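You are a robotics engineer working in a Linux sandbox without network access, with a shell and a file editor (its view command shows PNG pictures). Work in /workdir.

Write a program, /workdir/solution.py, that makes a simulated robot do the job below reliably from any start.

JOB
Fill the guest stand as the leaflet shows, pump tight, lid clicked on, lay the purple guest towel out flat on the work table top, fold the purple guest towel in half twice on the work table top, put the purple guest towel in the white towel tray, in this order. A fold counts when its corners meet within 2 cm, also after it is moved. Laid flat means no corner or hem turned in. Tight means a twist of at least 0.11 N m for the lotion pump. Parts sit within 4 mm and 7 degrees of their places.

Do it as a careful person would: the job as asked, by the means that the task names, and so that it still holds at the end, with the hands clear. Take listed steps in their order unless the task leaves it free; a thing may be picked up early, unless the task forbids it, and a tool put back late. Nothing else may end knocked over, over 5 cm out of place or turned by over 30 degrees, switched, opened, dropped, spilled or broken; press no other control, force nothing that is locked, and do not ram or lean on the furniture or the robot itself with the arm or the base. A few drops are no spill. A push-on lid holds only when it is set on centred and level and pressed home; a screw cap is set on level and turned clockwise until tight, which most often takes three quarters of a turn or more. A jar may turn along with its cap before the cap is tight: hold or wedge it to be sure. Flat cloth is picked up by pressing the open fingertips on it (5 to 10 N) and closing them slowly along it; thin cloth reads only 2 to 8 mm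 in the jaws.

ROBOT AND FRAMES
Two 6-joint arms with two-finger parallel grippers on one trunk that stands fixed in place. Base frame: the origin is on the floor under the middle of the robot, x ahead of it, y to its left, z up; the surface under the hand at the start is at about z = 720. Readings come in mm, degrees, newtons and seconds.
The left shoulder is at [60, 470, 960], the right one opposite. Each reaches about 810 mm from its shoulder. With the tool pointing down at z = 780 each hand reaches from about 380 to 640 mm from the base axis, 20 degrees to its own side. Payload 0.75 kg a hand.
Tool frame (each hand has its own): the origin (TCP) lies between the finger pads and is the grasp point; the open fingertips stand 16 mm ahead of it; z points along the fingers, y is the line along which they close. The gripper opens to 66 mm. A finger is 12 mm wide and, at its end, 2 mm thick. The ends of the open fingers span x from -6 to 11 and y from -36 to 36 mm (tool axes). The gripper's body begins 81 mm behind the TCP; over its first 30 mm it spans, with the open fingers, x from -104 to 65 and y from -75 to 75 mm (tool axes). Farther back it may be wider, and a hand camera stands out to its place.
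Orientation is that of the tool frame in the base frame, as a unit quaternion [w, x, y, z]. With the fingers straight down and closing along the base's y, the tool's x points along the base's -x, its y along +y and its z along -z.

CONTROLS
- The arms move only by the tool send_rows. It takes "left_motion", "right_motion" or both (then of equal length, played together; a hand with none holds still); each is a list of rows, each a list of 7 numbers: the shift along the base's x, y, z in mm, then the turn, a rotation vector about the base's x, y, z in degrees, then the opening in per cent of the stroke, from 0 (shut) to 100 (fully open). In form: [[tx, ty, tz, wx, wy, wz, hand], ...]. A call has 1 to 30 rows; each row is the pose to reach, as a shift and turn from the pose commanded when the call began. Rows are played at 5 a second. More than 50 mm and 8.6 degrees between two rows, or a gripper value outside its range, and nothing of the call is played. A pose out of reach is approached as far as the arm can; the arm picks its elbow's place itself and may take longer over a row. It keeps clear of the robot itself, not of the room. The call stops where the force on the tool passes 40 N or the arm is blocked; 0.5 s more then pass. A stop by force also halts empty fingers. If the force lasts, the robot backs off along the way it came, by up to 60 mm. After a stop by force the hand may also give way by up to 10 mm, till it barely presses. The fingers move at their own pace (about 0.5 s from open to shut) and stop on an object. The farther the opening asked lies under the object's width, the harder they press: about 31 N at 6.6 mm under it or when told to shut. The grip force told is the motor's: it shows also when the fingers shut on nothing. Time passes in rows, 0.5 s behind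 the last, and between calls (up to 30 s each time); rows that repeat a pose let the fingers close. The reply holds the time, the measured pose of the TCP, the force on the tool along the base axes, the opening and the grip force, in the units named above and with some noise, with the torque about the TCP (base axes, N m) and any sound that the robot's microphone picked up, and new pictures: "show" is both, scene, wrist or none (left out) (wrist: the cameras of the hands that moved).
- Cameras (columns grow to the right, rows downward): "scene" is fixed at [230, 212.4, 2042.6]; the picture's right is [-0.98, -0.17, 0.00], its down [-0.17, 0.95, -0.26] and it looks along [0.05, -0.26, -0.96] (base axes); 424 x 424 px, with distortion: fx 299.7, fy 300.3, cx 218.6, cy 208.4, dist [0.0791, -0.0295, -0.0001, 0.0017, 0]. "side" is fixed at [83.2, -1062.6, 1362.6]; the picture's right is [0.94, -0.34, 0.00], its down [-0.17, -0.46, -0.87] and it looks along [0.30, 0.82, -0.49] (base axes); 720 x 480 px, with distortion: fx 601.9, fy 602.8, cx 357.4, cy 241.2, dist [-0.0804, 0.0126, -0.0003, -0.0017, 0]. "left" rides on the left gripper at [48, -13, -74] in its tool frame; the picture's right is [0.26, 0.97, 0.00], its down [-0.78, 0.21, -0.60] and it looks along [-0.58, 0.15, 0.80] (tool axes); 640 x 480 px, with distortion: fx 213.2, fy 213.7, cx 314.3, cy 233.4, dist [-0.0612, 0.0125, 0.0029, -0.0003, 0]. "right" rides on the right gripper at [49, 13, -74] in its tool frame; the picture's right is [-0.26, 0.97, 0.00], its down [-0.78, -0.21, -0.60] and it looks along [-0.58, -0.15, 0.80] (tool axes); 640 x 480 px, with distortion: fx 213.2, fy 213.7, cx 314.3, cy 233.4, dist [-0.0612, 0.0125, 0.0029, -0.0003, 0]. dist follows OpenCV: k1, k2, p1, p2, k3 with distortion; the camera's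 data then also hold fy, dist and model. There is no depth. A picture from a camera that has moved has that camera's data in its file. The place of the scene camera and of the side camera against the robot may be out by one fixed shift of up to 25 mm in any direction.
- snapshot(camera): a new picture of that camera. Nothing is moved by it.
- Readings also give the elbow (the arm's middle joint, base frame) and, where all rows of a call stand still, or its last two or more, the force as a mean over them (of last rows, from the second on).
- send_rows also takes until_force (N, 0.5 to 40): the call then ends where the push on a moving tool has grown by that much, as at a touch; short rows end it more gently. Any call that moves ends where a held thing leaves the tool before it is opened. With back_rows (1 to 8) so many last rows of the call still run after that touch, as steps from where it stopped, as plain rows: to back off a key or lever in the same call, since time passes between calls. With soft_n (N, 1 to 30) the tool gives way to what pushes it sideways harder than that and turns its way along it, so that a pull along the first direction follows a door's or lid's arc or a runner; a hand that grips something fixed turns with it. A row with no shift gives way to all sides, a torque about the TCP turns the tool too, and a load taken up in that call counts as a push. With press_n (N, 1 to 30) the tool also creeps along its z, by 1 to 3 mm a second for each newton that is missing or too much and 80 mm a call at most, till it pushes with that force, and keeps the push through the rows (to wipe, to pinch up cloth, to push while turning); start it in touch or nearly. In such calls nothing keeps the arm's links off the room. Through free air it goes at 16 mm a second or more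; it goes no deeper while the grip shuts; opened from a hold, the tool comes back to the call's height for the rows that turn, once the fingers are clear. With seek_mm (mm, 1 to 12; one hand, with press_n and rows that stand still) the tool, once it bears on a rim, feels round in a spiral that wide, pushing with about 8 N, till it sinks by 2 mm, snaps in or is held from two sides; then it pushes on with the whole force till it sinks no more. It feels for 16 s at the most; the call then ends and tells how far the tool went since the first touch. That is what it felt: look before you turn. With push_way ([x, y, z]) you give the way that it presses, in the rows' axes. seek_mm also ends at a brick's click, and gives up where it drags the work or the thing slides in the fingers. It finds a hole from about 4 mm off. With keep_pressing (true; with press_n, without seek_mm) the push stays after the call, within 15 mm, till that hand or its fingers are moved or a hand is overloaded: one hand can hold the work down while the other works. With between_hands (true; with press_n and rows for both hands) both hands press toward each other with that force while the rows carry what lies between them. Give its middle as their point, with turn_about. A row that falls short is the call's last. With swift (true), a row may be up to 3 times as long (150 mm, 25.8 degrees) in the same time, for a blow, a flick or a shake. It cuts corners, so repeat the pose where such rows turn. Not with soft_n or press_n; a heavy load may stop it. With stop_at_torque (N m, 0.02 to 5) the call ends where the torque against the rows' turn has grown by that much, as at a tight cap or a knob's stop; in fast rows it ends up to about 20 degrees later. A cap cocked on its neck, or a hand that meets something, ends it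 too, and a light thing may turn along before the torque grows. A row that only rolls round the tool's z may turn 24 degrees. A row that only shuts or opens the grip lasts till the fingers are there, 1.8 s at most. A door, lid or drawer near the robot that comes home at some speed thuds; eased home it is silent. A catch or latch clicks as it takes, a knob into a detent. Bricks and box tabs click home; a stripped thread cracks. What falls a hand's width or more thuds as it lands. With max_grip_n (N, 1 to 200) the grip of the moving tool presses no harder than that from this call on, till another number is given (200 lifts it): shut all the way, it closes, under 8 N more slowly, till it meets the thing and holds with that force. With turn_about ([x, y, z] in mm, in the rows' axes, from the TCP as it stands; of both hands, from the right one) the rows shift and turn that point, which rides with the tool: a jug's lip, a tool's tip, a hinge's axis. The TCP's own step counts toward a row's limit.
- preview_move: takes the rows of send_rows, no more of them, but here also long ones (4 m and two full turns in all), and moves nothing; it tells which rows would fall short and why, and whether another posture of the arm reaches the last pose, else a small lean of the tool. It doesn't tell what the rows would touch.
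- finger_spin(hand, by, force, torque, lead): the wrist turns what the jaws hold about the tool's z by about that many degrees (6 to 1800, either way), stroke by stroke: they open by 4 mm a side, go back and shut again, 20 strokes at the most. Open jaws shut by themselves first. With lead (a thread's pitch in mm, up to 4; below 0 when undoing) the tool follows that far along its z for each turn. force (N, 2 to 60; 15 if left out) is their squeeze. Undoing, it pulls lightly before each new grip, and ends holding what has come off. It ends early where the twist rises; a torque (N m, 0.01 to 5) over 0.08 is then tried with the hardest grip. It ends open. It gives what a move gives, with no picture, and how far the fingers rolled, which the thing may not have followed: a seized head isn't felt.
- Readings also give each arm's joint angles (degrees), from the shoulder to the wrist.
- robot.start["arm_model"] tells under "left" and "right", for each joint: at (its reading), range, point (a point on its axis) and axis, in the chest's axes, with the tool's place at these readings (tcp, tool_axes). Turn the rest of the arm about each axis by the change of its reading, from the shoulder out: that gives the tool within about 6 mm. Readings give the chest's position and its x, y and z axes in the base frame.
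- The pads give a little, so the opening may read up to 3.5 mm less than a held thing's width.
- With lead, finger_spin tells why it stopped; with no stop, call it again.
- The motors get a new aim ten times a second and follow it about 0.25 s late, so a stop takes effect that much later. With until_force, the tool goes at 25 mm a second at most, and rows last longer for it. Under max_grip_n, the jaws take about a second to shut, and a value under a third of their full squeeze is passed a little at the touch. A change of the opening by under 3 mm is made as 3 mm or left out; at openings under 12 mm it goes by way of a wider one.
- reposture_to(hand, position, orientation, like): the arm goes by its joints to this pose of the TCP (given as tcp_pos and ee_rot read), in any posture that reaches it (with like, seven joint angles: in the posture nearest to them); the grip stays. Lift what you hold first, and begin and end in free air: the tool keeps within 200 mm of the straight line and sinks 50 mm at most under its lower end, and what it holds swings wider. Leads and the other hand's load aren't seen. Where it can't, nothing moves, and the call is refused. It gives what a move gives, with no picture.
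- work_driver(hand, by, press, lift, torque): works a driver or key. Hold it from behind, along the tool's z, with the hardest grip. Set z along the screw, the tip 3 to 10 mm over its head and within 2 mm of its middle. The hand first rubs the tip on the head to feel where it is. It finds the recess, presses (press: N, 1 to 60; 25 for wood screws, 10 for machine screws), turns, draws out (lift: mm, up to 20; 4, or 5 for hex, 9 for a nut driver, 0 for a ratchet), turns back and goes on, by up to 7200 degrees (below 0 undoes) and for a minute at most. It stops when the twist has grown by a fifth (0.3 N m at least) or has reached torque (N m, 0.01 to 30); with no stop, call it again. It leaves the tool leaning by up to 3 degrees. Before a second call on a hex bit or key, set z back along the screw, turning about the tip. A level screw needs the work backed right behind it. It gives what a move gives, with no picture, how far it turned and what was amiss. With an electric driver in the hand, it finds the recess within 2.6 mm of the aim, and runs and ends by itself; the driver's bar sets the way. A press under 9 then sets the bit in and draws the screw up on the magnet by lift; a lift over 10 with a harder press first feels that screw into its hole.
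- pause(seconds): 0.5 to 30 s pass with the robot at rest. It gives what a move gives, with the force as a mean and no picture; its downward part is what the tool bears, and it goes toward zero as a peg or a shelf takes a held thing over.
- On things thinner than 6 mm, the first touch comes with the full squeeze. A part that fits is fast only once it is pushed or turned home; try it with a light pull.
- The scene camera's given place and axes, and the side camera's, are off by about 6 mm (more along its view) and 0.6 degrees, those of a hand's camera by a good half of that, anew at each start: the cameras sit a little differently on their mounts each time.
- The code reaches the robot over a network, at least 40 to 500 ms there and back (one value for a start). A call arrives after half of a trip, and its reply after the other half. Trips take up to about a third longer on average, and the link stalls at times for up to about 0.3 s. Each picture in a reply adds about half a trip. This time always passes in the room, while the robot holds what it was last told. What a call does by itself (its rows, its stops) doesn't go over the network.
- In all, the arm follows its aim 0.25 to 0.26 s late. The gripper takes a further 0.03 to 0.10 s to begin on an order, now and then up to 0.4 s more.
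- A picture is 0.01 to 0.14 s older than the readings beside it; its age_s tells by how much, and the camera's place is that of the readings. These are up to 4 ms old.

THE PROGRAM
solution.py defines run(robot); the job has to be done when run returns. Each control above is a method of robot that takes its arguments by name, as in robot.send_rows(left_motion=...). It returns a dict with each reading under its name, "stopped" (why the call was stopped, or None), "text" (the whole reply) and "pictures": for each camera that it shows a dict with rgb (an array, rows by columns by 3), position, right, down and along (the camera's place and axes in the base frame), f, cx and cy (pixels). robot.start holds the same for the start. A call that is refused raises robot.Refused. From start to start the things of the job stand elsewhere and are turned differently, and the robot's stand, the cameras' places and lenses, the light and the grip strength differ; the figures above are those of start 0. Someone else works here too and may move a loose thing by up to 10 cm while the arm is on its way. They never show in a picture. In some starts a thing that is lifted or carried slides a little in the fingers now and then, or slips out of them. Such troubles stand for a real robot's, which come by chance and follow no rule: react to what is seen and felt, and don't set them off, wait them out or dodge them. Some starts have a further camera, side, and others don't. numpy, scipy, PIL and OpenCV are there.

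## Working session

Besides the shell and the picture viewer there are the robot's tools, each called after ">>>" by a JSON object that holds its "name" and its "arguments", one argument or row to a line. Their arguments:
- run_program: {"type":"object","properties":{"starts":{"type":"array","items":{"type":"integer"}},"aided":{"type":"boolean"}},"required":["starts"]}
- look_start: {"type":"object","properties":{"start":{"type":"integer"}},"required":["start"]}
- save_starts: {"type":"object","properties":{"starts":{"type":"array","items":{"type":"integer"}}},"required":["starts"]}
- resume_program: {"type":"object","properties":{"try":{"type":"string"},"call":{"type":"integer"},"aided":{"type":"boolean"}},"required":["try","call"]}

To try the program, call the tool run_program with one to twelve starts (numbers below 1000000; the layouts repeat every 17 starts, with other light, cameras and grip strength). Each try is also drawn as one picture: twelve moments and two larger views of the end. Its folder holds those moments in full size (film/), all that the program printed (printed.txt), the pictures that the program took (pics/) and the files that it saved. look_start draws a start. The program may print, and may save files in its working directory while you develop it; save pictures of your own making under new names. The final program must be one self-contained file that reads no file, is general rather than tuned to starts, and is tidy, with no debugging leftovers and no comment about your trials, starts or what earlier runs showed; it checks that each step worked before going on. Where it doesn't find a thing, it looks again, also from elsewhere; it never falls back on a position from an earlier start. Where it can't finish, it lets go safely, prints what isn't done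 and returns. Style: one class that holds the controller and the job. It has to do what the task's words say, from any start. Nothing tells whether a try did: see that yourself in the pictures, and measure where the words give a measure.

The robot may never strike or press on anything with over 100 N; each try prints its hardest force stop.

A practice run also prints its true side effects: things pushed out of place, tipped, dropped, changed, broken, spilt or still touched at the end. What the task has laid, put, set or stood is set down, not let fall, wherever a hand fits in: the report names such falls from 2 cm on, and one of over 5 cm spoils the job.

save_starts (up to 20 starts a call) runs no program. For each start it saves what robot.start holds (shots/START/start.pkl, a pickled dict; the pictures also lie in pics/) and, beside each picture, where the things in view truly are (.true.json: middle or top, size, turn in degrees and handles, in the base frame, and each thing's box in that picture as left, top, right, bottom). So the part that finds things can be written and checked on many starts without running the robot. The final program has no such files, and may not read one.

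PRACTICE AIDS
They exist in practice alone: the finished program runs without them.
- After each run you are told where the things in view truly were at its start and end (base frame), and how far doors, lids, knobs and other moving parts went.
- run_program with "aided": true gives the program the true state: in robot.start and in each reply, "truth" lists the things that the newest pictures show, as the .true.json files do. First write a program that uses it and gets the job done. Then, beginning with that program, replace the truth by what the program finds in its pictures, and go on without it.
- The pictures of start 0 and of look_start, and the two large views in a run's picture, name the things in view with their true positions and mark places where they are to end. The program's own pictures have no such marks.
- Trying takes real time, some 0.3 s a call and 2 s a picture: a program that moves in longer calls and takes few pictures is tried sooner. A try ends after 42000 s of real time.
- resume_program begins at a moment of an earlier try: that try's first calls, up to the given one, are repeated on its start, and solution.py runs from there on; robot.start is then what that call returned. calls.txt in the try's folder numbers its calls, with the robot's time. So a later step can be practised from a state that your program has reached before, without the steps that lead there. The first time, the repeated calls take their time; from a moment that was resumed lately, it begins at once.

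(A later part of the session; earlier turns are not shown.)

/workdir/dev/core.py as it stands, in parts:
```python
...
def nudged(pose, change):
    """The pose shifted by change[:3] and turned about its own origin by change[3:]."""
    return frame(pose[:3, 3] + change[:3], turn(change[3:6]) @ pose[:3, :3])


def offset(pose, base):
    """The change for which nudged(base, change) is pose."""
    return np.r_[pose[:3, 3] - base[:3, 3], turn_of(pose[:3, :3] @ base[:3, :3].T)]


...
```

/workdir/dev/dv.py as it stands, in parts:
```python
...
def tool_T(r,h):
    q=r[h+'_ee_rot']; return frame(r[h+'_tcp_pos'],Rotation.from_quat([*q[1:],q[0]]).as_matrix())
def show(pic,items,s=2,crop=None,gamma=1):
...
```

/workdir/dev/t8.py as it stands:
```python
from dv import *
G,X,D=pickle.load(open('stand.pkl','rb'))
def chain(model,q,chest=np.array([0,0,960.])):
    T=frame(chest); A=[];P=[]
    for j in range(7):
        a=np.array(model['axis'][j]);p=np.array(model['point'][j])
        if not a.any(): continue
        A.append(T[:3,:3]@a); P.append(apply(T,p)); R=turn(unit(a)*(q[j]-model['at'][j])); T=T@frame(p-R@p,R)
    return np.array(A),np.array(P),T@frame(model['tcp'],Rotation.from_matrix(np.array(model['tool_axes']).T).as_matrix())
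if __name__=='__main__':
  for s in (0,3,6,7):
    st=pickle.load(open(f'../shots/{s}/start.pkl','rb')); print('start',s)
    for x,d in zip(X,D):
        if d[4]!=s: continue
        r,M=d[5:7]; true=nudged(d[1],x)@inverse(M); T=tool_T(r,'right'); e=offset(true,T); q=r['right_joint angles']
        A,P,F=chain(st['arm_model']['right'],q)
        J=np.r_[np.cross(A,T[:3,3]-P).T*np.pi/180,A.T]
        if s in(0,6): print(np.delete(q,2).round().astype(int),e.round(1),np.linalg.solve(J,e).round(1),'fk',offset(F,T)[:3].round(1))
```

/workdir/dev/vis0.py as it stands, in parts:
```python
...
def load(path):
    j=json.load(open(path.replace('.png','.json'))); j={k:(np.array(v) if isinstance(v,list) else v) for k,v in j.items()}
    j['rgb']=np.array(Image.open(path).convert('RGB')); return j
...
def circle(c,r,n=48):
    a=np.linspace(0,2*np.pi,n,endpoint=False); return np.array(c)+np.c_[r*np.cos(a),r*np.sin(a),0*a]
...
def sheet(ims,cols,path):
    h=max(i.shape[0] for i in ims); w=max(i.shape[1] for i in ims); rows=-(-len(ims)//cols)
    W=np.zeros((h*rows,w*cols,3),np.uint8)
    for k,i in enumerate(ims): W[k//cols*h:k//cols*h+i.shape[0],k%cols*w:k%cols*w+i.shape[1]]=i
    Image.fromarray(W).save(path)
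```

```bash
cd /workdir
cat > solution.py <<'E'
import numpy as np, os, time, pickle
from scipy.spatial.transform import Rotation as Rot
def quat(q): return Rot.from_quat([q[1],q[2],q[3],q[0]])
DOWN=Rot.from_quat([0,1,0,0])
def run(robot):
    st={'r':robot.start}; log=[]
    def send(rows,**k):
        r=robot.send_rows(right_motion=[[float(x) for x in a] for a in rows],**k); st['r']=r; log.append((rows[-1],r)); return r
    def step(d,w=np.zeros(3),n=4,hold=1):
        s=np.arange(1,n+1)/n; s=s*s*(3-2*s)
        send([[*(d*k),*(w*k),100] for k in list(s)+[1]*hold])
    P=np.array([520,-380,860.])
    step(P-st['r']['right_tcp_pos'],n=12)
    rng=np.random.default_rng(0); c=np.zeros(3)
    for i in range(30):
        t=rng.normal(size=3)*14; step(t-c); c=t
        if i%5==0: step(np.zeros(3),n=1,hold=0)
    for ax in range(3):
        for s in [2]*8+[-2]*8:
            d=np.zeros(3); d[ax]=s; step(d,n=1,hold=0)
    pickle.dump((robot.start,log),open('log.pkl','wb'))
E
```

```text
(no output)
```

>>> {"name": "run_program", "arguments": {
  "starts": [3]
}}

```text
start 3: the program ran to its end; ended at 101 s after 85 calls; force stops 0; side effects: none; picture: runs/005_start3/film.png
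truly, at the start (base frame, mm): guest stand middle [510.0, -340.0, 745.0], turned -90.0 degrees; round soap dish middle [367.0, -277.0, 739.0], turned -89.0 degrees; round rose soap middle [302.0, -278.0, 736.0], turned -89.0 degrees; tooth mug middle [369.0, -350.0, 763.0], turned -89.0 degrees; guest toothbrush middle [268.0, -369.0, 736.0], turned 1.0 degrees; lotion flask middle [304.0, -335.0, 763.0], turned -89.0 degrees; cotton wool pot middle [310.0, -396.0, 745.0], turned -89.0 degrees; lotion pump middle [362.0, -432.0, 759.0], turned -89.0 degrees; wooden pot lid middle [478.0, -392.0, 756.0], turned -90.0 degrees; purple guest towel middle [426.0, -20.0, 739.0], its own corners [[344.0, 69.0, 724.0], [419.0, -43.0, 723.0], [344.0, -130.0, 723.0], [556.0, 8.0, 723.0]], 30% lying open; work table top top [600.0, 12.0, 720.0], turned -90.0 degrees; guest towel tray top [449.0, 334.0, 725.0], turned -99.0 degrees; toiletries tray middle [321.0, -353.0, 745.0], turned -89.0 degrees; white towel tray middle [449.0, 334.0, 735.0], turned -99.0 degrees
truly, at the end (base frame, mm): guest stand middle [510.0, -340.0, 745.0], turned -90.0 degrees; round soap dish middle [367.0, -277.0, 739.0], turned -89.0 degrees; round rose soap middle [302.0, -278.0, 736.0], turned -89.0 degrees; tooth mug middle [369.0, -350.0, 763.0], turned -89.0 degrees; guest toothbrush middle [268.0, -369.0, 736.0], turned 1.0 degrees; lotion flask middle [304.0, -335.0, 763.0], turned -89.0 degrees; cotton wool pot middle [310.0, -396.0, 745.0], turned -89.0 degrees; lotion pump middle [362.0, -432.0, 759.0], turned -89.0 degrees; wooden pot lid middle [478.0, -392.0, 756.0], turned -90.0 degrees; purple guest towel middle [426.0, -20.0, 739.0], its own corners [[344.0, 69.0, 724.0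], [419.0, -43.0, 723.0], [344.0, -130.0, 723.0], [556.0, 8.0, 723.0]], 30% lying open; work table top top [600.0, 12.0, 720.0], turned -90.0 degrees; guest towel tray top [449.0, 334.0, 725.0], turned -99.0 degrees; toiletries tray middle [321.0, -353.0, 745.0], turned -89.0 degrees; guest stand leaflet middle [865.0, -203.0, 853.0], turned -96.0 degrees; damp guest towel middle [452.0, -772.0, 775.0], its own corners [[543.0, -741.0, 763.0], [444.0, -686.0, 763.0], [294.0, -864.0, 763.0], [549.0, -878.0, 764.0]], 49% lying open; wet flannel middle [747.0, -730.0, 775.0], its own corners [[873.0, -712.0, 763.0], [786.0, -708.0, 763.0], [600.0, -761.0, 763.0], [793.0, -824.0, 763.0]], 49% lying open
```

```bash
cd /workdir/dev; cat > t11.py <<'E'
from t8 import *
st,log=pickle.load(open('../runs/005_start3/log.pkl','rb'))
C=tool_T(st,'right'); T0=C; out=[]
for row,r in log:
    C=nudged(C,np.array(row[:6],float)); T=tool_T(r,'right')
    A,P,F=chain(st['arm_model']['right'],r['right_joint angles']); J=np.r_[np.cross(A,T[:3,3]-P).T*np.pi/180,A.T]
    out.append((np.linalg.solve(J,offset(C,T)),np.linalg.solve(J,offset(T,T0)))); T0=T
e,dq=map(np.array,zip(*out)); q=np.cumsum(dq,0)
im=np.full((900,1500,3),255,np.uint8)
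for j in range(6):
    for (x,y,ox,col) in ((np.tanh(dq[1:37,j]/2),e[1:37,j],0,(255,0,0)),):
        o=np.array([125+250*j,150])
        cv2.line(im,(o[0]-110,o[1]),(o[0]+110,o[1]),(0,0,0)); cv2.line(im,(o[0],o[1]-100),(o[0],o[1]+100),(0,0,0))
        for a,b in zip(x,y): cv2.circle(im,(int(o[0]+110*a),int(o[1]-100*b)),3,col,-1)
    o=np.array([20+500*(j%3),450+300*(j//3)]); cv2.line(im,(o[0],o[1]),(o[0]+470,o[1]),(0,0,0))
    for k in range(37,len(e)):
        cv2.circle(im,(int(o[0]+(k-37)*9.5),int(o[1]-100*e[k,j])),3,(255,0,0),-1); cv2.circle(im,(int(o[0]+(k-37)*9.5),int(o[1]-30*(q[k,j]-q[36,j]))),2,(0,0,255),-1)
Image.fromarray(im).resize((1125,675),Image.LANCZOS).save('../v/a.png')
E
python3 t11.py
```

```text
(no output)
```

View /workdir/v/a.png

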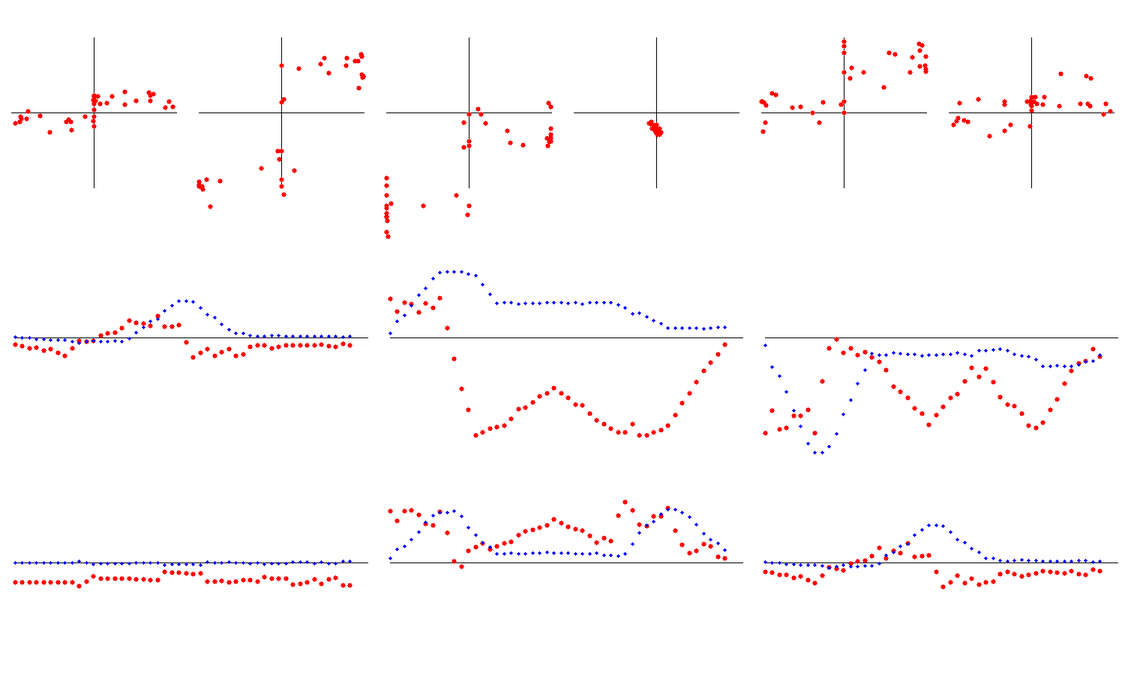

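```bash
cd /workdir; ls -la . dev runs; cat dev/core.py
```

```text
.:
total 44
drwxr-xr-x  8 agent agent 4096 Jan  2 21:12 .
drwxr-xr-x 22 root  root  4096 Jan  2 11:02 ..
drwxr-xr-x  2 agent agent 4096 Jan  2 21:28 dev
drwxr-xr-x  2 agent agent 4096 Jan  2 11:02 pics
drwxr-xr-x  9 agent agent 4096 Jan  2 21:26 runs
drwxr-xr-x 19 agent agent 4096 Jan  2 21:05 shots
-rw-r--r--  1 agent agent  934 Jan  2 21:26 solution.py
drwxr-xr-x  3 agent agent 4096 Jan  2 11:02 start0
-rw-r--r--  1 agent agent  685 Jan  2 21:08 summ.py
drwxr-xr-x  2 agent agent 4096 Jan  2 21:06 v

dev:
total 183372
drwxr-xr-x 2 agent agent      4096 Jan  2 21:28 .
drwxr-xr-x 8 agent agent      4096 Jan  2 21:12 ..
-rw-r--r-- 1 agent agent      9177 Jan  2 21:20 core.py
-rw-r--r-- 1 agent agent      2250 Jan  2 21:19 dv.py
-rw-r--r-- 1 agent agent      2989 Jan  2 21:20 mount.pkl
-rw-r--r-- 1 agent agent 187690238 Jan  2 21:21 stand.pkl
-rw-r--r-- 1 agent agent       594 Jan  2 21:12 t1.py
-rw-r--r-- 1 agent agent      1621 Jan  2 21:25 t10.py
-rw-r--r-- 1 agent agent      1174 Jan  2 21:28 t11.py
-rw-r--r-- 1 agent agent       947 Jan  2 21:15 t2.py
-rw-r--r-- 1 agent agent       640 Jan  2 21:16 t3.py
-rw-r--r-- 1 agent agent      1093 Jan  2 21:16 t4.py
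-rw-r--r-- 1 agent agent       541 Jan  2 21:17 t5.py
-rw-r--r-- 1 agent agent      2459 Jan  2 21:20 t6.py
-rw-r--r-- 1 agent agent      2381 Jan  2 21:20 t7.py
-rw-r--r-- 1 agent agent      1022 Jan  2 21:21 t8.py
-rw-r--r-- 1 agent agent      1780 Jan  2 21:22 t9.py
-rw-r--r-- 1 agent agent      1961 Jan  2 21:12 vis0.py

runs:
total 36
drwxr-xr-x 9 agent agent 4096 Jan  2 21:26 .
drwxr-xr-x 8 agent agent 4096 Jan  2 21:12 ..
drwxr-xr-x 4 agent agent 4096 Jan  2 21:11 002_start1
drwxr-xr-x 4 agent agent 4096 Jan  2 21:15 003_start0
drwxr-xr-x 4 agent agent 4096 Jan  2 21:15 003_start3
drwxr-xr-x 4 agent agent 4096 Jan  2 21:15 003_start6
drwxr-xr-x 4 agent agent 4096 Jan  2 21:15 003_start7
drwxr-xr-x 4 agent agent 4096 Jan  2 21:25 004_start0
drwxr-xr-x 4 agent agent 4096 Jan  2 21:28 005_start3
import cv2
import numpy as np
from scipy.spatial.transform import Rotation


# ---------------------------------------------------------------- geometry

def unit(v):
    v = np.asarray(v, float)
    return v / np.maximum(np.linalg.norm(v, axis=-1, keepdims=True), 1e-9)


def turn(vector):
    """Rotation matrix of a rotation vector given in degrees."""
    return cv2.Rodrigues(np.radians(np.asarray(vector, float)))[0]


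def turn_of(matrix):
    """Rotation vector, in degrees, of a rotation matrix."""
    return np.degrees(Rotation.from_matrix(matrix).as_rotvec())


def frame(position=(0, 0, 0), axes=None):
    pose = np.eye(4)
    pose[:3, 3] = position
    if axes is not None:
        pose[:3, :3] = axes
    return pose


def inverse(pose):
    return frame(-pose[:3, :3].T @ pose[:3, 3], pose[:3, :3].T)


def apply(pose, points):
    return np.asarray(points, float) @ pose[:3, :3].T + pose[:3, 3]


def nudged(pose, change):
    """The pose shifted by change[:3] and turned about its own origin by change[3:]."""
    return frame(pose[:3, 3] + change[:3], turn(change[3:6]) @ pose[:3, :3])


def offset(pose, base):
    """The change for which nudged(base, change) is pose."""
    return np.r_[pose[:3, 3] - base[:3, 3], turn_of(pose[:3, :3] @ base[:3, :3].T)]


def wrap(angle, period=360.0):
    return (angle + period / 2) % period - period / 2


def ring(centre, radius, count=40):
    """A level circle as short chords, counterclockwise: an array of count x 2 x 3."""
    a = np.linspace(0, 2 * np.pi, count, endpoint=False)[:, None] + [0, 0.01]
    return np.asarray(centre, float) + radius * np.stack([np.cos(a), np.sin(a), 0 * a], -1)


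def stroke(start, end, count):
    """A straight line as short chords, like ring."""
    s = ((np.arange(count) + 0.5) / count)[:, None] + [0, 0.002]
    return np.asarray(start, float) + s[..., None] * (np.asarray(end, float) - start)


# ---------------------------------------------------------------- cameras

def camera_pose(pic):
    axes = np.stack([pic['right'], pic['down'], pic['along']], 1)
    return frame(pic['position'], Rotation.from_matrix(axes).as_matrix())


def project(pic, cam, points):
    q = (np.asarray(points, float) - cam[:3, 3]) @ cam[:3, :3]
    depth = np.maximum(q[..., 2], 1e-3)
    x, y = np.clip(q[..., 0] / depth, -4, 4), np.clip(q[..., 1] / depth, -4, 4)
    k1, k2, p1, p2, k3 = pic.get('dist', np.zeros(5))
    r2 = np.minimum(x * x + y * y, 4.0)
    g = 1 + r2 * (k1 + r2 * (k2 + r2 * k3))
    u = x * g + 2 * p1 * x * y + p2 * (r2 + 2 * x * x)
    v = y * g + p1 * (r2 + 2 * y * y) + 2 * p2 * x * y
    return np.stack([pic['cx'] + pic['f'] * u, pic['cy'] + pic.get('fy', pic['f']) * v], -1)


def rays(pic, cam, pixels):
    lens = np.array([[pic['f'], 0, pic['cx']], [0, pic.get('fy', pic['f']), pic['cy']], [0, 0, 1.0]])
    flat = cv2.undistortPointsIter(np.asarray(pixels, float).reshape(-1, 1, 2), lens,
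                                   np.asarray(pic.get('dist', np.zeros(5)), float), None, None,
                                   (cv2.TERM_CRITERIA_COUNT, 12, 0)).reshape(-1, 2)
    return np.c_[flat, np.ones(len(flat))] @ cam[:3, :3].T


def on_level(pic, cam, pixels, z):
    d = rays(pic, cam, pixels)
    return cam[:3, 3] + d * ((z - cam[2, 3]) / np.minimum(d[:, 2], -1e-3))[:, None]


def sample(image, pixels, border=cv2.BORDER_REPLICATE):
    grid = np.asarray(pixels, np.float32)
    flat = grid.reshape(-1, 2)
    padded = np.zeros((-(-len(flat) // 512) * 512, 2), np.float32)
    padded[:len(flat)] = flat
    out = cv2.remap(image, padded.reshape(-1, 512, 2), None, cv2.INTER_LINEAR, borderMode=border)
    return out.reshape((-1,) + image.shape[2:])[:len(flat)].reshape(grid.shape[:-1] + image.shape[2:])


def lab_image(rgb):
    return cv2.cvtColor(cv2.GaussianBlur(rgb.astype(np.float32) / 255, (0, 0), 0.6), cv2.COLOR_RGB2Lab)


# ---------------------------------------------------------------- fitting outlines to edges

def normals_of(chords):
    """Unit normals of projected chords; they point out of a ring that is seen from above."""
    along = unit(chords[:, 1] - chords[:, 0])
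    return np.c_[-along[:, 1], along[:, 0]]


def edges_near(lab, chords, contrast, reach):
    """The three best edges across each chord: offsets along the normal, strengths, steps in lightness.

    contrast is, per chord, the expected change of (L, a, b) along the normal; zero takes any change."""
    normal = normals_of(chords)
    steps = np.arange(-reach - 1.5, reach + 1.51, 0.5)
    line = chords[:, None, 0] + steps[None, :, None] * normal[:, None]
    side = normal[:, None, ::-1] * [1, -1]
    profile = sum(sample(lab, line + k * side) for k in (-1, 0, 1)) / 3
    slope = (profile[:, 2:] - profile[:, :-2])
    free = ~contrast.any(axis=1)
    score = np.where(free[:, None], np.linalg.norm(slope, axis=2), (slope * contrast[:, None]).sum(2))
    before, here, after = score[:, :-2], score[:, 1:-1], score[:, 2:]
    peaks = np.where((here >= before) & (here > after), here, 0)
    best = np.argsort(-peaks, axis=1)[:, :3]
    rows = np.arange(len(chords))[:, None]
    fine = 0.5 * (before - after)[rows, best] / np.minimum((before - 2 * here + after)[rows, best], -1e-6)
    return steps[2:-2][best] + 0.5 * np.clip(fine, -1, 1), peaks[rows, best], slope[:, 1:-1, 0][rows, best]


def fit_edges(lab, outline, usable, start, spread, reaches, weak=1.2):
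    """Adjust the numbers x until the chords outline(x), in pixels, lie on the picture's edges.

    usable(x, chords) gives which chords can be seen and their contrasts; spread is how far x is
    expected to lie from start (deviations or a covariance). Returns x, its covariance, and per
    chord whether it was seen and how far from an edge it ended."""
    x = start = np.asarray(start, float)
    spread = np.asarray(spread, float)
    prior = np.zeros((len(x) + 1,) * 2)
    prior[:-1, :-1] = np.diag(spread ** -2.0) if spread.ndim == 1 else np.linalg.inv(spread)
    prior[-1, -1] = 0.25 ** -2
    bloom, h, w = 0.0, lab.shape[0], lab.shape[1]
    for reach in reaches:
        chords = outline(x)
        seen, contrast = usable(x, chords)
        seen = seen & (np.abs(chords[:, 0] - [w / 2, h / 2]) < [w / 2 - 4, h / 2 - 4]).all(1)
        miss = np.full(len(chords), np.inf)
        if seen.sum() < 5:
            return x, np.linalg.inv(prior)[:-1, :-1], seen, miss
        chords = chords[seen]
        normal = normals_of(chords)
        found, strength, step = edges_near(lab, chords, contrast[seen], reach)
        worth = np.clip((strength - weak) / (3 * weak), 0, 1) * np.sqrt(strength.clip(0) / strength[:, :1].clip(1e-6))
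        glare = -np.tanh(step / 6)
        slopes = np.stack([((outline(x + 0.05 * e)[seen, 0] - chords[:, 0]) * normal).sum(1) / 0.05
                           for e in np.eye(len(x))], 1)
        rows, change = np.arange(len(chords)), np.r_[np.zeros(len(x)), bloom]
        for scale in np.geomspace(max(reach * 0.5, 0.7), max(reach * 0.16, 0.45), 6):
            error = found - (slopes @ change[:-1])[:, None] - glare * change[-1]
            weights = worth / (1 + (error / scale) ** 2) ** 2
            pick = weights.argmax(1)
            weight = weights[rows, pick] / (1.6 * scale) ** 2
            jac = np.c_[slopes, glare[rows, pick]]
            info = jac.T @ (jac * weight[:, None]) + prior
            change = np.linalg.solve(info, jac.T @ (weight * found[rows, pick]) - prior @ np.r_[x - start, 0])
        x, bloom = x + change[:-1], change[-1]
        miss[seen] = np.where(worth[rows, pick] > 0, np.abs(error[rows, pick]), np.inf)
    return x, np.linalg.inv(info)[:-1, :-1], seen, miss


# ---------------------------------------------------------------- the fingers as the hand's camera sees them

# Points of one finger as (tool x, distance out from its gripping face, tool z).
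FINGER_EDGES = [((15.7, 17.5, -21.0), (8.9, 2.8, 13.0), 30), ((7.4, 0.1, 14.8), (0.1, 0, 14.5), 8),
                ((-1.8, 0.2, 12.4), (-21.4, 5.6, -41.1), 30)]
FINGER_HULLS = [
    [(8.5, 0, 14.8), (8.5, 2, 14.8), (-1, 0, 14.6), (-26.5, 7, -55), (-22, 9, -62), (19.6, 26, -41), (19, 6, -41)],
    [(x, y, z) for y in (6, 28) for x, z in ((19, -41), (25, -48), (27, -54), (25, -59), (19, -68), (-15, -68))]]


def on_finger(points, side, opening):
    return (np.asarray(points, float) + [0, opening / 2, 0]) * [1, side, 1]


def finger_edges(opening):
    return np.concatenate([stroke(*on_finger([a, b][::-side], side, opening), count)
                           for side in (-1, 1) for a, b, count in FINGER_EDGES])


def finger_mask(pic, mount, opening, margin=4):
    """Where the fingers hide the room, for a camera at mount in the tool frame."""
    mask = np.zeros(pic['rgb'].shape[:2], np.uint8)
    blend = np.linspace(0, 1, 7)[:, None, None, None]
    for side in (-1, 1):
        for hull in FINGER_HULLS:
            corners = on_finger(hull, side, opening)
            pixels = project(pic, mount, blend * corners[:, None] + (1 - blend) * corners[None]).reshape(-1, 2)
            cv2.fillConvexPoly(mask, cv2.convexHull(np.round(pixels).astype(np.int32)), 1)
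    return cv2.dilate(mask, np.ones((2 * margin + 1,) * 2, np.uint8))
```

```bash
cd /workdir; cat dev/dv.py dev/vis0.py dev/t7.py dev/t8.py; cat solution.py
```

```text
from core import *
import pickle, json, glob
from PIL import Image
from vis0 import sheet
def tool_T(r,h):
    q=r[h+'_ee_rot']; return frame(r[h+'_tcp_pos'],Rotation.from_quat([*q[1:],q[0]]).as_matrix())
def show(pic,items,s=2,crop=None,gamma=1):
    im=pic['rgb'] if gamma==1 else (255*(pic['rgb']/255.)**gamma).astype(np.uint8)
    im=cv2.resize(im,None,fx=s,fy=s,interpolation=cv2.INTER_CUBIC)
    for uv,col in items:
        for u in np.asarray(uv).reshape(-1,2):
            if abs(u).max()<3000: cv2.circle(im,tuple(np.round(((u+.5)*s-.5)*16).astype(int)),14,col,-1,cv2.LINE_AA,4)
    if crop is not None:
        c=np.clip(np.array(crop),0,None).astype(int)*s; im=im[c[1]:c[3],c[0]:c[2]]
    return im
def marks(ch,seen,miss): return [(ch[seen&(miss<1),0],(0,255,0)),(ch[seen&~(miss<1),0],(255,0,0))]
np.set_printoptions(suppress=True,linewidth=200,precision=2)
def bundle(views,outline,G,Gs,X,Xs,reaches,usable=None,verbose=True):
    """views: list of (group index, lab, data); outline(G,x,data)->(chords px, contrast, seen)"""
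    G0=G.copy(); nG=len(G); nx=X.shape[1]; n=nG+X.size
    for reach in reaches:
        H=np.diag(np.r_[np.asarray(Gs,float)**-2,np.tile(np.asarray(Xs,float)**-2,len(X))]); g=-H@np.r_[G-G0,X.ravel()]; E=[]
        for i,lab,d in views:
            ch,con,seen=outline(G,X[i],d); h,w=lab.shape[:2]
            seen=seen&(np.abs(ch[:,0]-[w/2,h/2])<[w/2-4,h/2-4]).all(1)
            if seen.sum()<5: continue
            c=ch[seen]; N=normals_of(c); f,s,st=edges_near(lab,c,con[seen],reach)
            sc=max(.3,reach*.3); W=np.clip((s-1.2)/3.6,0,1)*np.sqrt(s.clip(0)/s[:,:1].clip(1e-6))/(1+(f/sc)**2)**2; k=W.argmax(1); r=np.arange(len(c)); W=W[r,k]/sc**2/2; f=f[r,k]
            z=np.r_[G,X[i]]
            J=np.stack([((outline((z+.02*e)[:nG],(z+.02*e)[nG:],d)[0][seen,0]-c[:,0])*N).sum(1)/.02 for e in np.eye(len(z))],1)
            idx=np.r_[np.arange(nG),nG+i*nx+np.arange(nx)]
            H[np.ix_(idx,idx)]+=J.T@(J*W[:,None]); g[idx]+=J.T@(W*f); E.append(np.abs(f[W>0]))
        dz=np.linalg.solve(H,g); G=G+dz[:nG]; X=X+dz[nG:].reshape(X.shape); E=np.concatenate(E)
        if verbose: print(reach,'med %.2f in %.2f'%(np.median(E),(E<1).mean()),G)
    return G,X,np.sqrt(np.diag(np.linalg.inv(H)))[:nG]
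import numpy as np, cv2, json, pickle
from scipy.spatial.transform import Rotation as Rot
from PIL import Image
def load(path):
    j=json.load(open(path.replace('.png','.json'))); j={k:(np.array(v) if isinstance(v,list) else v) for k,v in j.items()}
    j['rgb']=np.array(Image.open(path).convert('RGB')); return j
def pose_of(pic):
    T=np.eye(4); T[:3,:3]=Rot.from_matrix(np.stack([pic['right'],pic['down'],pic['along']],1)).as_matrix(); T[:3,3]=pic['position']; return T
def project(pic,T,P):
    Q=(np.asarray(P,float)-T[:3,3])@T[:3,:3]
    z=np.maximum(Q[...,2],1e-3); x=Q[...,0]/z; y=Q[...,1]/z
    k1,k2,p1,p2,k3=pic['dist']; r2=np.minimum(x*x+y*y,9); g=1+r2*(k1+r2*(k2+r2*k3))
    return np.stack([pic['cx']+pic['f']*(x*g+2*p1*x*y+p2*(r2+2*x*x)),pic['cy']+pic['fy']*(y*g+p1*(r2+2*y*y)+2*p2*x*y)],-1)
def rays(pic,T,uv):
    K=np.array([[pic['f'],0,pic['cx']],[0,pic['fy'],pic['cy']],[0,0,1]])
    n=cv2.undistortPointsIter(np.asarray(uv,float).reshape(-1,1,2),K,np.asarray(pic['dist'],float),None,None,(3,30,1e-6)).reshape(-1,2)
    return np.c_[n,np.ones(len(n))]@T[:3,:3].T
def on_plane(pic,T,uv,z):
    d=rays(pic,T,uv); return T[:3,3]+d*((z-T[2,3])/d[:,2])[:,None]
def circle(c,r,n=48):
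    a=np.linspace(0,2*np.pi,n,endpoint=False); return np.array(c)+np.c_[r*np.cos(a),r*np.sin(a),0*a]
def draw(pic,T,curves,s=2,crop=None):
    im=cv2.resize(pic['rgb'],None,fx=s,fy=s,interpolation=cv2.INTER_CUBIC)
    for P in curves:
        for u in project(pic,T,P):
            if abs(u).max()<3000: cv2.circle(im,tuple(np.round(((u+.5)*s-.5)*16).astype(int)),16,(0,255,0),-1,cv2.LINE_AA,4)
    if crop: im=im[crop[1]*s:crop[3]*s,crop[0]*s:crop[2]*s]
    return im
def sheet(ims,cols,path):
    h=max(i.shape[0] for i in ims); w=max(i.shape[1] for i in ims); rows=-(-len(ims)//cols)
    W=np.zeros((h*rows,w*cols,3),np.uint8)
    for k,i in enumerate(ims): W[k//cols*h:k//cols*h+i.shape[0],k%cols*w:k%cols*w+i.shape[1]]=i
    Image.fromarray(W).save(path)
from dv import *
mount=pickle.load(open('mount.pkl','rb'))
def stand(G,cam):
    z=24; out=[];con=[]
    C=np.array([(66,-105,z),(66,105,z),(-66,105,z),(-66,-105,z)],float); seen=[]
    for k in range(4):
        a,b=C[k],C[(k+1)%4]; n=40 if k%2==0 else 26; o=np.cross(unit(b-a),[0,0,1])
        out.append(stroke(a,b,n)); hid=(cam-a)@o<0; con+=[[1,0,0] if hid else [-1,0,0]]*n; seen+=[hid or (cam-a)@o>25]*n
    for k in range(3):
        out.append(ring((G[3*k],G[3*k+1],z),G[3*k+2],40)); con+=[[1,0,0]]*40; seen+=[True]*40
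    out.append(ring((G[9],G[10],G[11]),G[12],20)); con+=[[1,0,0]]*20; seen+=[True]*20
    out.append(ring((-32,-52,G[13]),26,40)); con+=[[-1,0,0]]*40; seen+=[True]*40
    return np.concatenate(out),np.array(con,float),np.array(seen)
def ol(G,x,d):
    p,cam0,S,mask=d[:4]; cam=nudged(cam0,x); P,con,seen=stand(G,cam0[:3,3]-S)
    ch=project(p,cam,P+S); lid=P[-40:,0]+S; o=lid-(S+[-32,-52,0]); seen[-40:]&=((cam0[:3,3]-lid)[:,:2]*o[:,:2]).sum(1)<0
    return ch,con,seen&(sample(mask,ch[:,0])==0)
if __name__=='__main__':
  G=np.array([-33,47,21, 30,72,22, 30,0,27, 40,-80,50,7, 36.])
  V=[];X=[]
  for s in(0,3,6,7):
    L=pickle.load(open(f'../runs/003_start{s}/log.pkl','rb')); R=[r for r in L if 'right' in r['pictures']]
    S=np.array([t['centre'] for t in L[1]['truth'] if t['name']=='guest stand'][0])*[1,1,0]+[0,0,720]
    M=nudged(inverse(tool_T(R[0],'right'))@camera_pose(R[0]['pictures']['right']),mount[s,'right'])
    for r in R[:-1]:
        p=r['pictures']['right']; lab=lab_image(p['rgb']); d=(p,tool_T(r,'right')@M,S,finger_mask(p,M,r['right_opening']),s,r,M)
        best=None
        for x0 in [np.zeros(6)]+([X[-1]] if X else []):
            x,cov,seen,miss=fit_edges(lab,lambda x:ol(G,x,d)[0],lambda x,ch:ol(G,x,d)[2:0:-1],x0,[10]*3+[3]*3,[30,20,12,8,5,3])
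            if best is None or (miss<1.5).sum()>best[0]: best=((miss<1.5).sum(),x)
        V.append((len(V),lab,d)); X.append(best[1])
  X=np.array(X)
  G,X,sd=bundle(V,ol,G,[10]*14,X,[20]*3+[5]*3,[10,8,6,4,3,2,1.5,1.5]); print(sd)
  pickle.dump((G,X,[v[2] for v in V]),open('stand.pkl','wb'))
  ims=[]
  for k in (8,13,16,23,50,61,92,130):
    i,lab,d=V[k]; ch,con,seen=ol(G,X[i],d); im=show(d[0],[(ch[seen,0],(0,255,0))],s=2); m=cv2.resize(d[3],None,fx=2,fy=2); im[(m>0)&(cv2.erode(m,np.ones((3,3)))==0)]=(255,0,0); ims.append(im[:600,250:1000])
  sheet(ims,3,'../v/a.png')
from dv import *
G,X,D=pickle.load(open('stand.pkl','rb'))
def chain(model,q,chest=np.array([0,0,960.])):
    T=frame(chest); A=[];P=[]
    for j in range(7):
        a=np.array(model['axis'][j]);p=np.array(model['point'][j])
        if not a.any(): continue
        A.append(T[:3,:3]@a); P.append(apply(T,p)); R=turn(unit(a)*(q[j]-model['at'][j])); T=T@frame(p-R@p,R)
    return np.array(A),np.array(P),T@frame(model['tcp'],Rotation.from_matrix(np.array(model['tool_axes']).T).as_matrix())
if __name__=='__main__':
  for s in (0,3,6,7):
    st=pickle.load(open(f'../shots/{s}/start.pkl','rb')); print('start',s)
    for x,d in zip(X,D):
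        if d[4]!=s: continue
        r,M=d[5:7]; true=nudged(d[1],x)@inverse(M); T=tool_T(r,'right'); e=offset(true,T); q=r['right_joint angles']
        A,P,F=chain(st['arm_model']['right'],q)
        J=np.r_[np.cross(A,T[:3,3]-P).T*np.pi/180,A.T]
        if s in(0,6): print(np.delete(q,2).round().astype(int),e.round(1),np.linalg.solve(J,e).round(1),'fk',offset(F,T)[:3].round(1))
import numpy as np, os, time, pickle
from scipy.spatial.transform import Rotation as Rot
def quat(q): return Rot.from_quat([q[1],q[2],q[3],q[0]])
DOWN=Rot.from_quat([0,1,0,0])
def run(robot):
    st={'r':robot.start}; log=[]
    def send(rows,**k):
        r=robot.send_rows(right_motion=[[float(x) for x in a] for a in rows],**k); st['r']=r; log.append((rows[-1],r)); return r
    def step(d,w=np.zeros(3),n=4,hold=1):
        s=np.arange(1,n+1)/n; s=s*s*(3-2*s)
        send([[*(d*k),*(w*k),100] for k in list(s)+[1]*hold])
    P=np.array([520,-380,860.])
    step(P-st['r']['right_tcp_pos'],n=12)
    rng=np.random.default_rng(0); c=np.zeros(3)
    for i in range(30):
        t=rng.normal(size=3)*14; step(t-c); c=t
        if i%5==0: step(np.zeros(3),n=1,hold=0)
    for ax in range(3):
        for s in [2]*8+[-2]*8:
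            d=np.zeros(3); d[ax]=s; step(d,n=1,hold=0)
    pickle.dump((robot.start,log),open('log.pkl','wb'))
```

View /workdir/start0/pics/000_side.png

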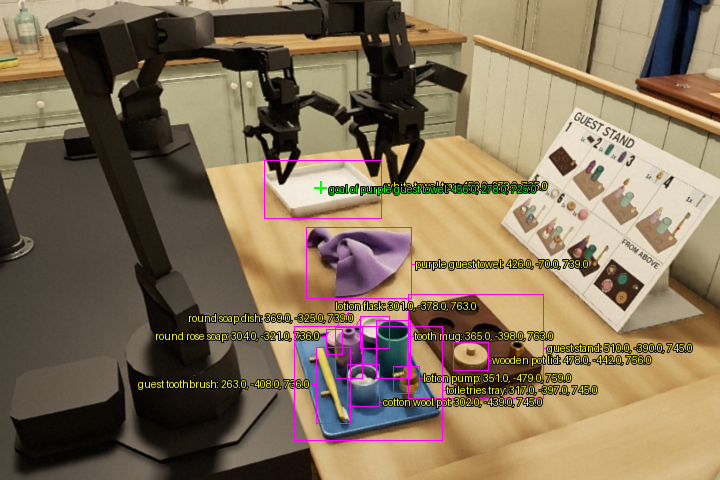

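```bash
cd /workdir/dev; cat > t12.py <<'E'
from dv import *
G,X,D=pickle.load(open('stand.pkl','rb'))
print(G)
for k,(x,d) in enumerate(zip(X,D)):
    if d[4]==0: print(k,(nudged(d[1],x)[:3,3]).round(),d[1][:3,2].round(2))
L=pickle.load(open('../runs/003_start0/log.pkl','rb'))
for t in L[1]['truth']: print(t)
ims=[show(D[k][0],[],s=1) for k in (1,8,16,23)]
sheet(ims,2,'../v/a.png')
E
python3 t12.py
```

```text
[-33.73  42.05  22.34  30.52  70.13  21.6   28.47  -2.98  25.96  36.14 -74.    50.     6.67  36.13]
0 [ 302. -356. 1120.] [ 0.56 -0.15 -0.81]
1 [ 426. -220. 1022.] [ 0.57 -0.15 -0.81]
2 [ 426. -220. 1022.] [ 0.57 -0.16 -0.81]
3 [ 427. -220. 1023.] [ 0.57 -0.15 -0.8 ]
4 [ 427. -219. 1023.] [ 0.57 -0.15 -0.8 ]
5 [ 427. -218. 1025.] [ 0.57 -0.15 -0.81]
6 [ 380. -368. 1103.] [ 0.17 -0.15 -0.97]
7 [ 364. -372. 1032.] [ 0.34 -0.15 -0.93]
8 [ 348. -373.  973.] [ 0.58 -0.15 -0.8 ]
9 [ 287. -373.  967.] [ 0.58 -0.15 -0.8 ]
10 [ 260. -352.  951.] [ 0.57 -0.15 -0.81]
11 [ 327. -450.  953.] [ 0.59  0.06 -0.81]
12 [ 397. -371.  952.] [ 0.57 -0.16 -0.81]
13 [ 458. -369.  953.] [ 0.57 -0.15 -0.81]
14 [ 500. -369.  944.] [ 0.57 -0.15 -0.8 ]
15 [ 457. -370.  902.] [ 0.57 -0.15 -0.8 ]
16 [ 488. -308.  903.] [ 0.57 -0.15 -0.81]
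17 [ 488. -429.  924.] [ 0.57 -0.15 -0.81]
18 [ 473. -368.  989.] [ 0.19 -0.15 -0.97]
19 [ 414. -368.  953.] [ 0.81 -0.15 -0.56]
20 [ 434. -397.  971.] [ 0.58  0.14 -0.81]
21 [ 439. -346.  964.] [ 0.57 -0.42 -0.7 ]
22 [ 442. -409.  975.] [ 0.5   0.3  -0.81]
23 [ 454. -433.  978.] [ 0.15  0.58 -0.8 ]
24 [ 464. -338.  973.] [ 0.29 -0.52 -0.81]
25 [ 482. -335.  975.] [-0.15 -0.57 -0.81]
26 [ 422. -335.  976.] [-0.15 -0.57 -0.81]
27 [ 380. -342.  973.] [ 0.29 -0.51 -0.81]
28 [ 366. -413.  978.] [ 0.51  0.3  -0.8 ]
29 [ 348. -372.  972.] [ 0.57 -0.16 -0.81]
30 [ 346. -372. 1033.] [ 0.57 -0.16 -0.81]
31 [ 348. -374.  972.] [ 0.58 -0.15 -0.8 ]
32 [ 348. -302.  972.] [ 0.57 -0.15 -0.81]
33 [ 347. -371.  972.] [ 0.57 -0.15 -0.8 ]
34 [ 347. -445.  972.] [ 0.57 -0.15 -0.81]
35 [ 348. -373.  972.] [ 0.57 -0.15 -0.81]
{'name': 'guest stand', 'centre': [510.0, -390.0, 745.0], 'size': [210.0, 132.0, 50.0], 'yaw': -90.0, 'tilt': 0, 'foot_top_z': [720.0, 770.0]}
{'name': 'round soap dish', 'centre': [369.0, -325.0, 739.0], 'size': [58.0, 58.0, 28.0], 'yaw': -94.0, 'tilt': 0, 'foot_top_z': [725.0, 753.0]}
{'name': 'round rose soap', 'centre': [304.0, -321.0, 736.0], 'size': [43.0, 43.0, 22.0], 'yaw': -94.0, 'tilt': 0, 'foot_top_z': [725.0, 747.0]}
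{'name': 'tooth mug', 'centre': [365.0, -398.0, 763.0], 'size': [52.0, 51.0, 75.0], 'yaw': -94.0, 'tilt': 0, 'foot_top_z': [725.0, 800.0]}
{'name': 'guest toothbrush', 'centre': [263.0, -408.0, 736.0], 'size': [20.0, 12.0, 155.0], 'yaw': -4.0, 'tilt': 90, 'foot_top_z': [723.0, 748.0]}
{'name': 'lotion flask', 'centre': [301.0, -378.0, 763.0], 'size': [42.0, 42.0, 76.0], 'yaw': -94.0, 'tilt': 0, 'foot_top_z': [725.0, 801.0]}
{'name': 'cotton wool pot', 'centre': [302.0, -439.0, 745.0], 'size': [46.0, 46.0, 40.0], 'yaw': -94.0, 'tilt': 0, 'foot_top_z': [725.0, 765.0]}
{'name': 'lotion pump', 'centre': [351.0, -479.0, 759.0], 'size': [27.0, 38.0, 65.0], 'yaw': -94.0, 'tilt': 0, 'foot_top_z': [727.0, 792.0]}
{'name': 'wooden pot lid', 'centre': [478.0, -442.0, 756.0], 'size': [52.0, 52.0, 24.0], 'yaw': -90.0, 'tilt': 0, 'foot_top_z': [744.0, 768.0]}
{'name': 'purple guest towel', 'centre': [426.0, -70.0, 739.0], 'corners': [[344.0, -180.0, 723.0], [456.0, -166.0, 735.0], [557.0, -37.0, 746.0], [350.0, 28.0, 737.0]], 'top_z': 778.0, 'own_corners': [[344.0, 19.0, 724.0], [419.0, -93.0, 723.0], [344.0, -180.0, 723.0], [556.0, -42.0, 723.0]], 'lies_open': 0.3}
{'name': 'work table top', 'top': [600.0, -38.0, 720.0], 'size': [1156.0, 790.0], 'yaw': -90.0}
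{'name': 'guest towel tray', 'top': [456.0, 278.0, 725.0], 'size': [217.0, 227.0], 'yaw': -85.0}
{'name': 'white towel tray', 'centre': [456.0, 278.0, 735.0], 'size': [225.0, 235.0, 30.0], 'yaw': -85.0, 'tilt': 0, 'foot_top_z': [720.0, 750.0]}
{'name': 'toiletries tray', 'centre': [317.0, -397.0, 745.0], 'size': [225.0, 175.0, 50.0], 'yaw': -94.0, 'tilt': 0, 'foot_top_z': [720.0, 770.0]}
```

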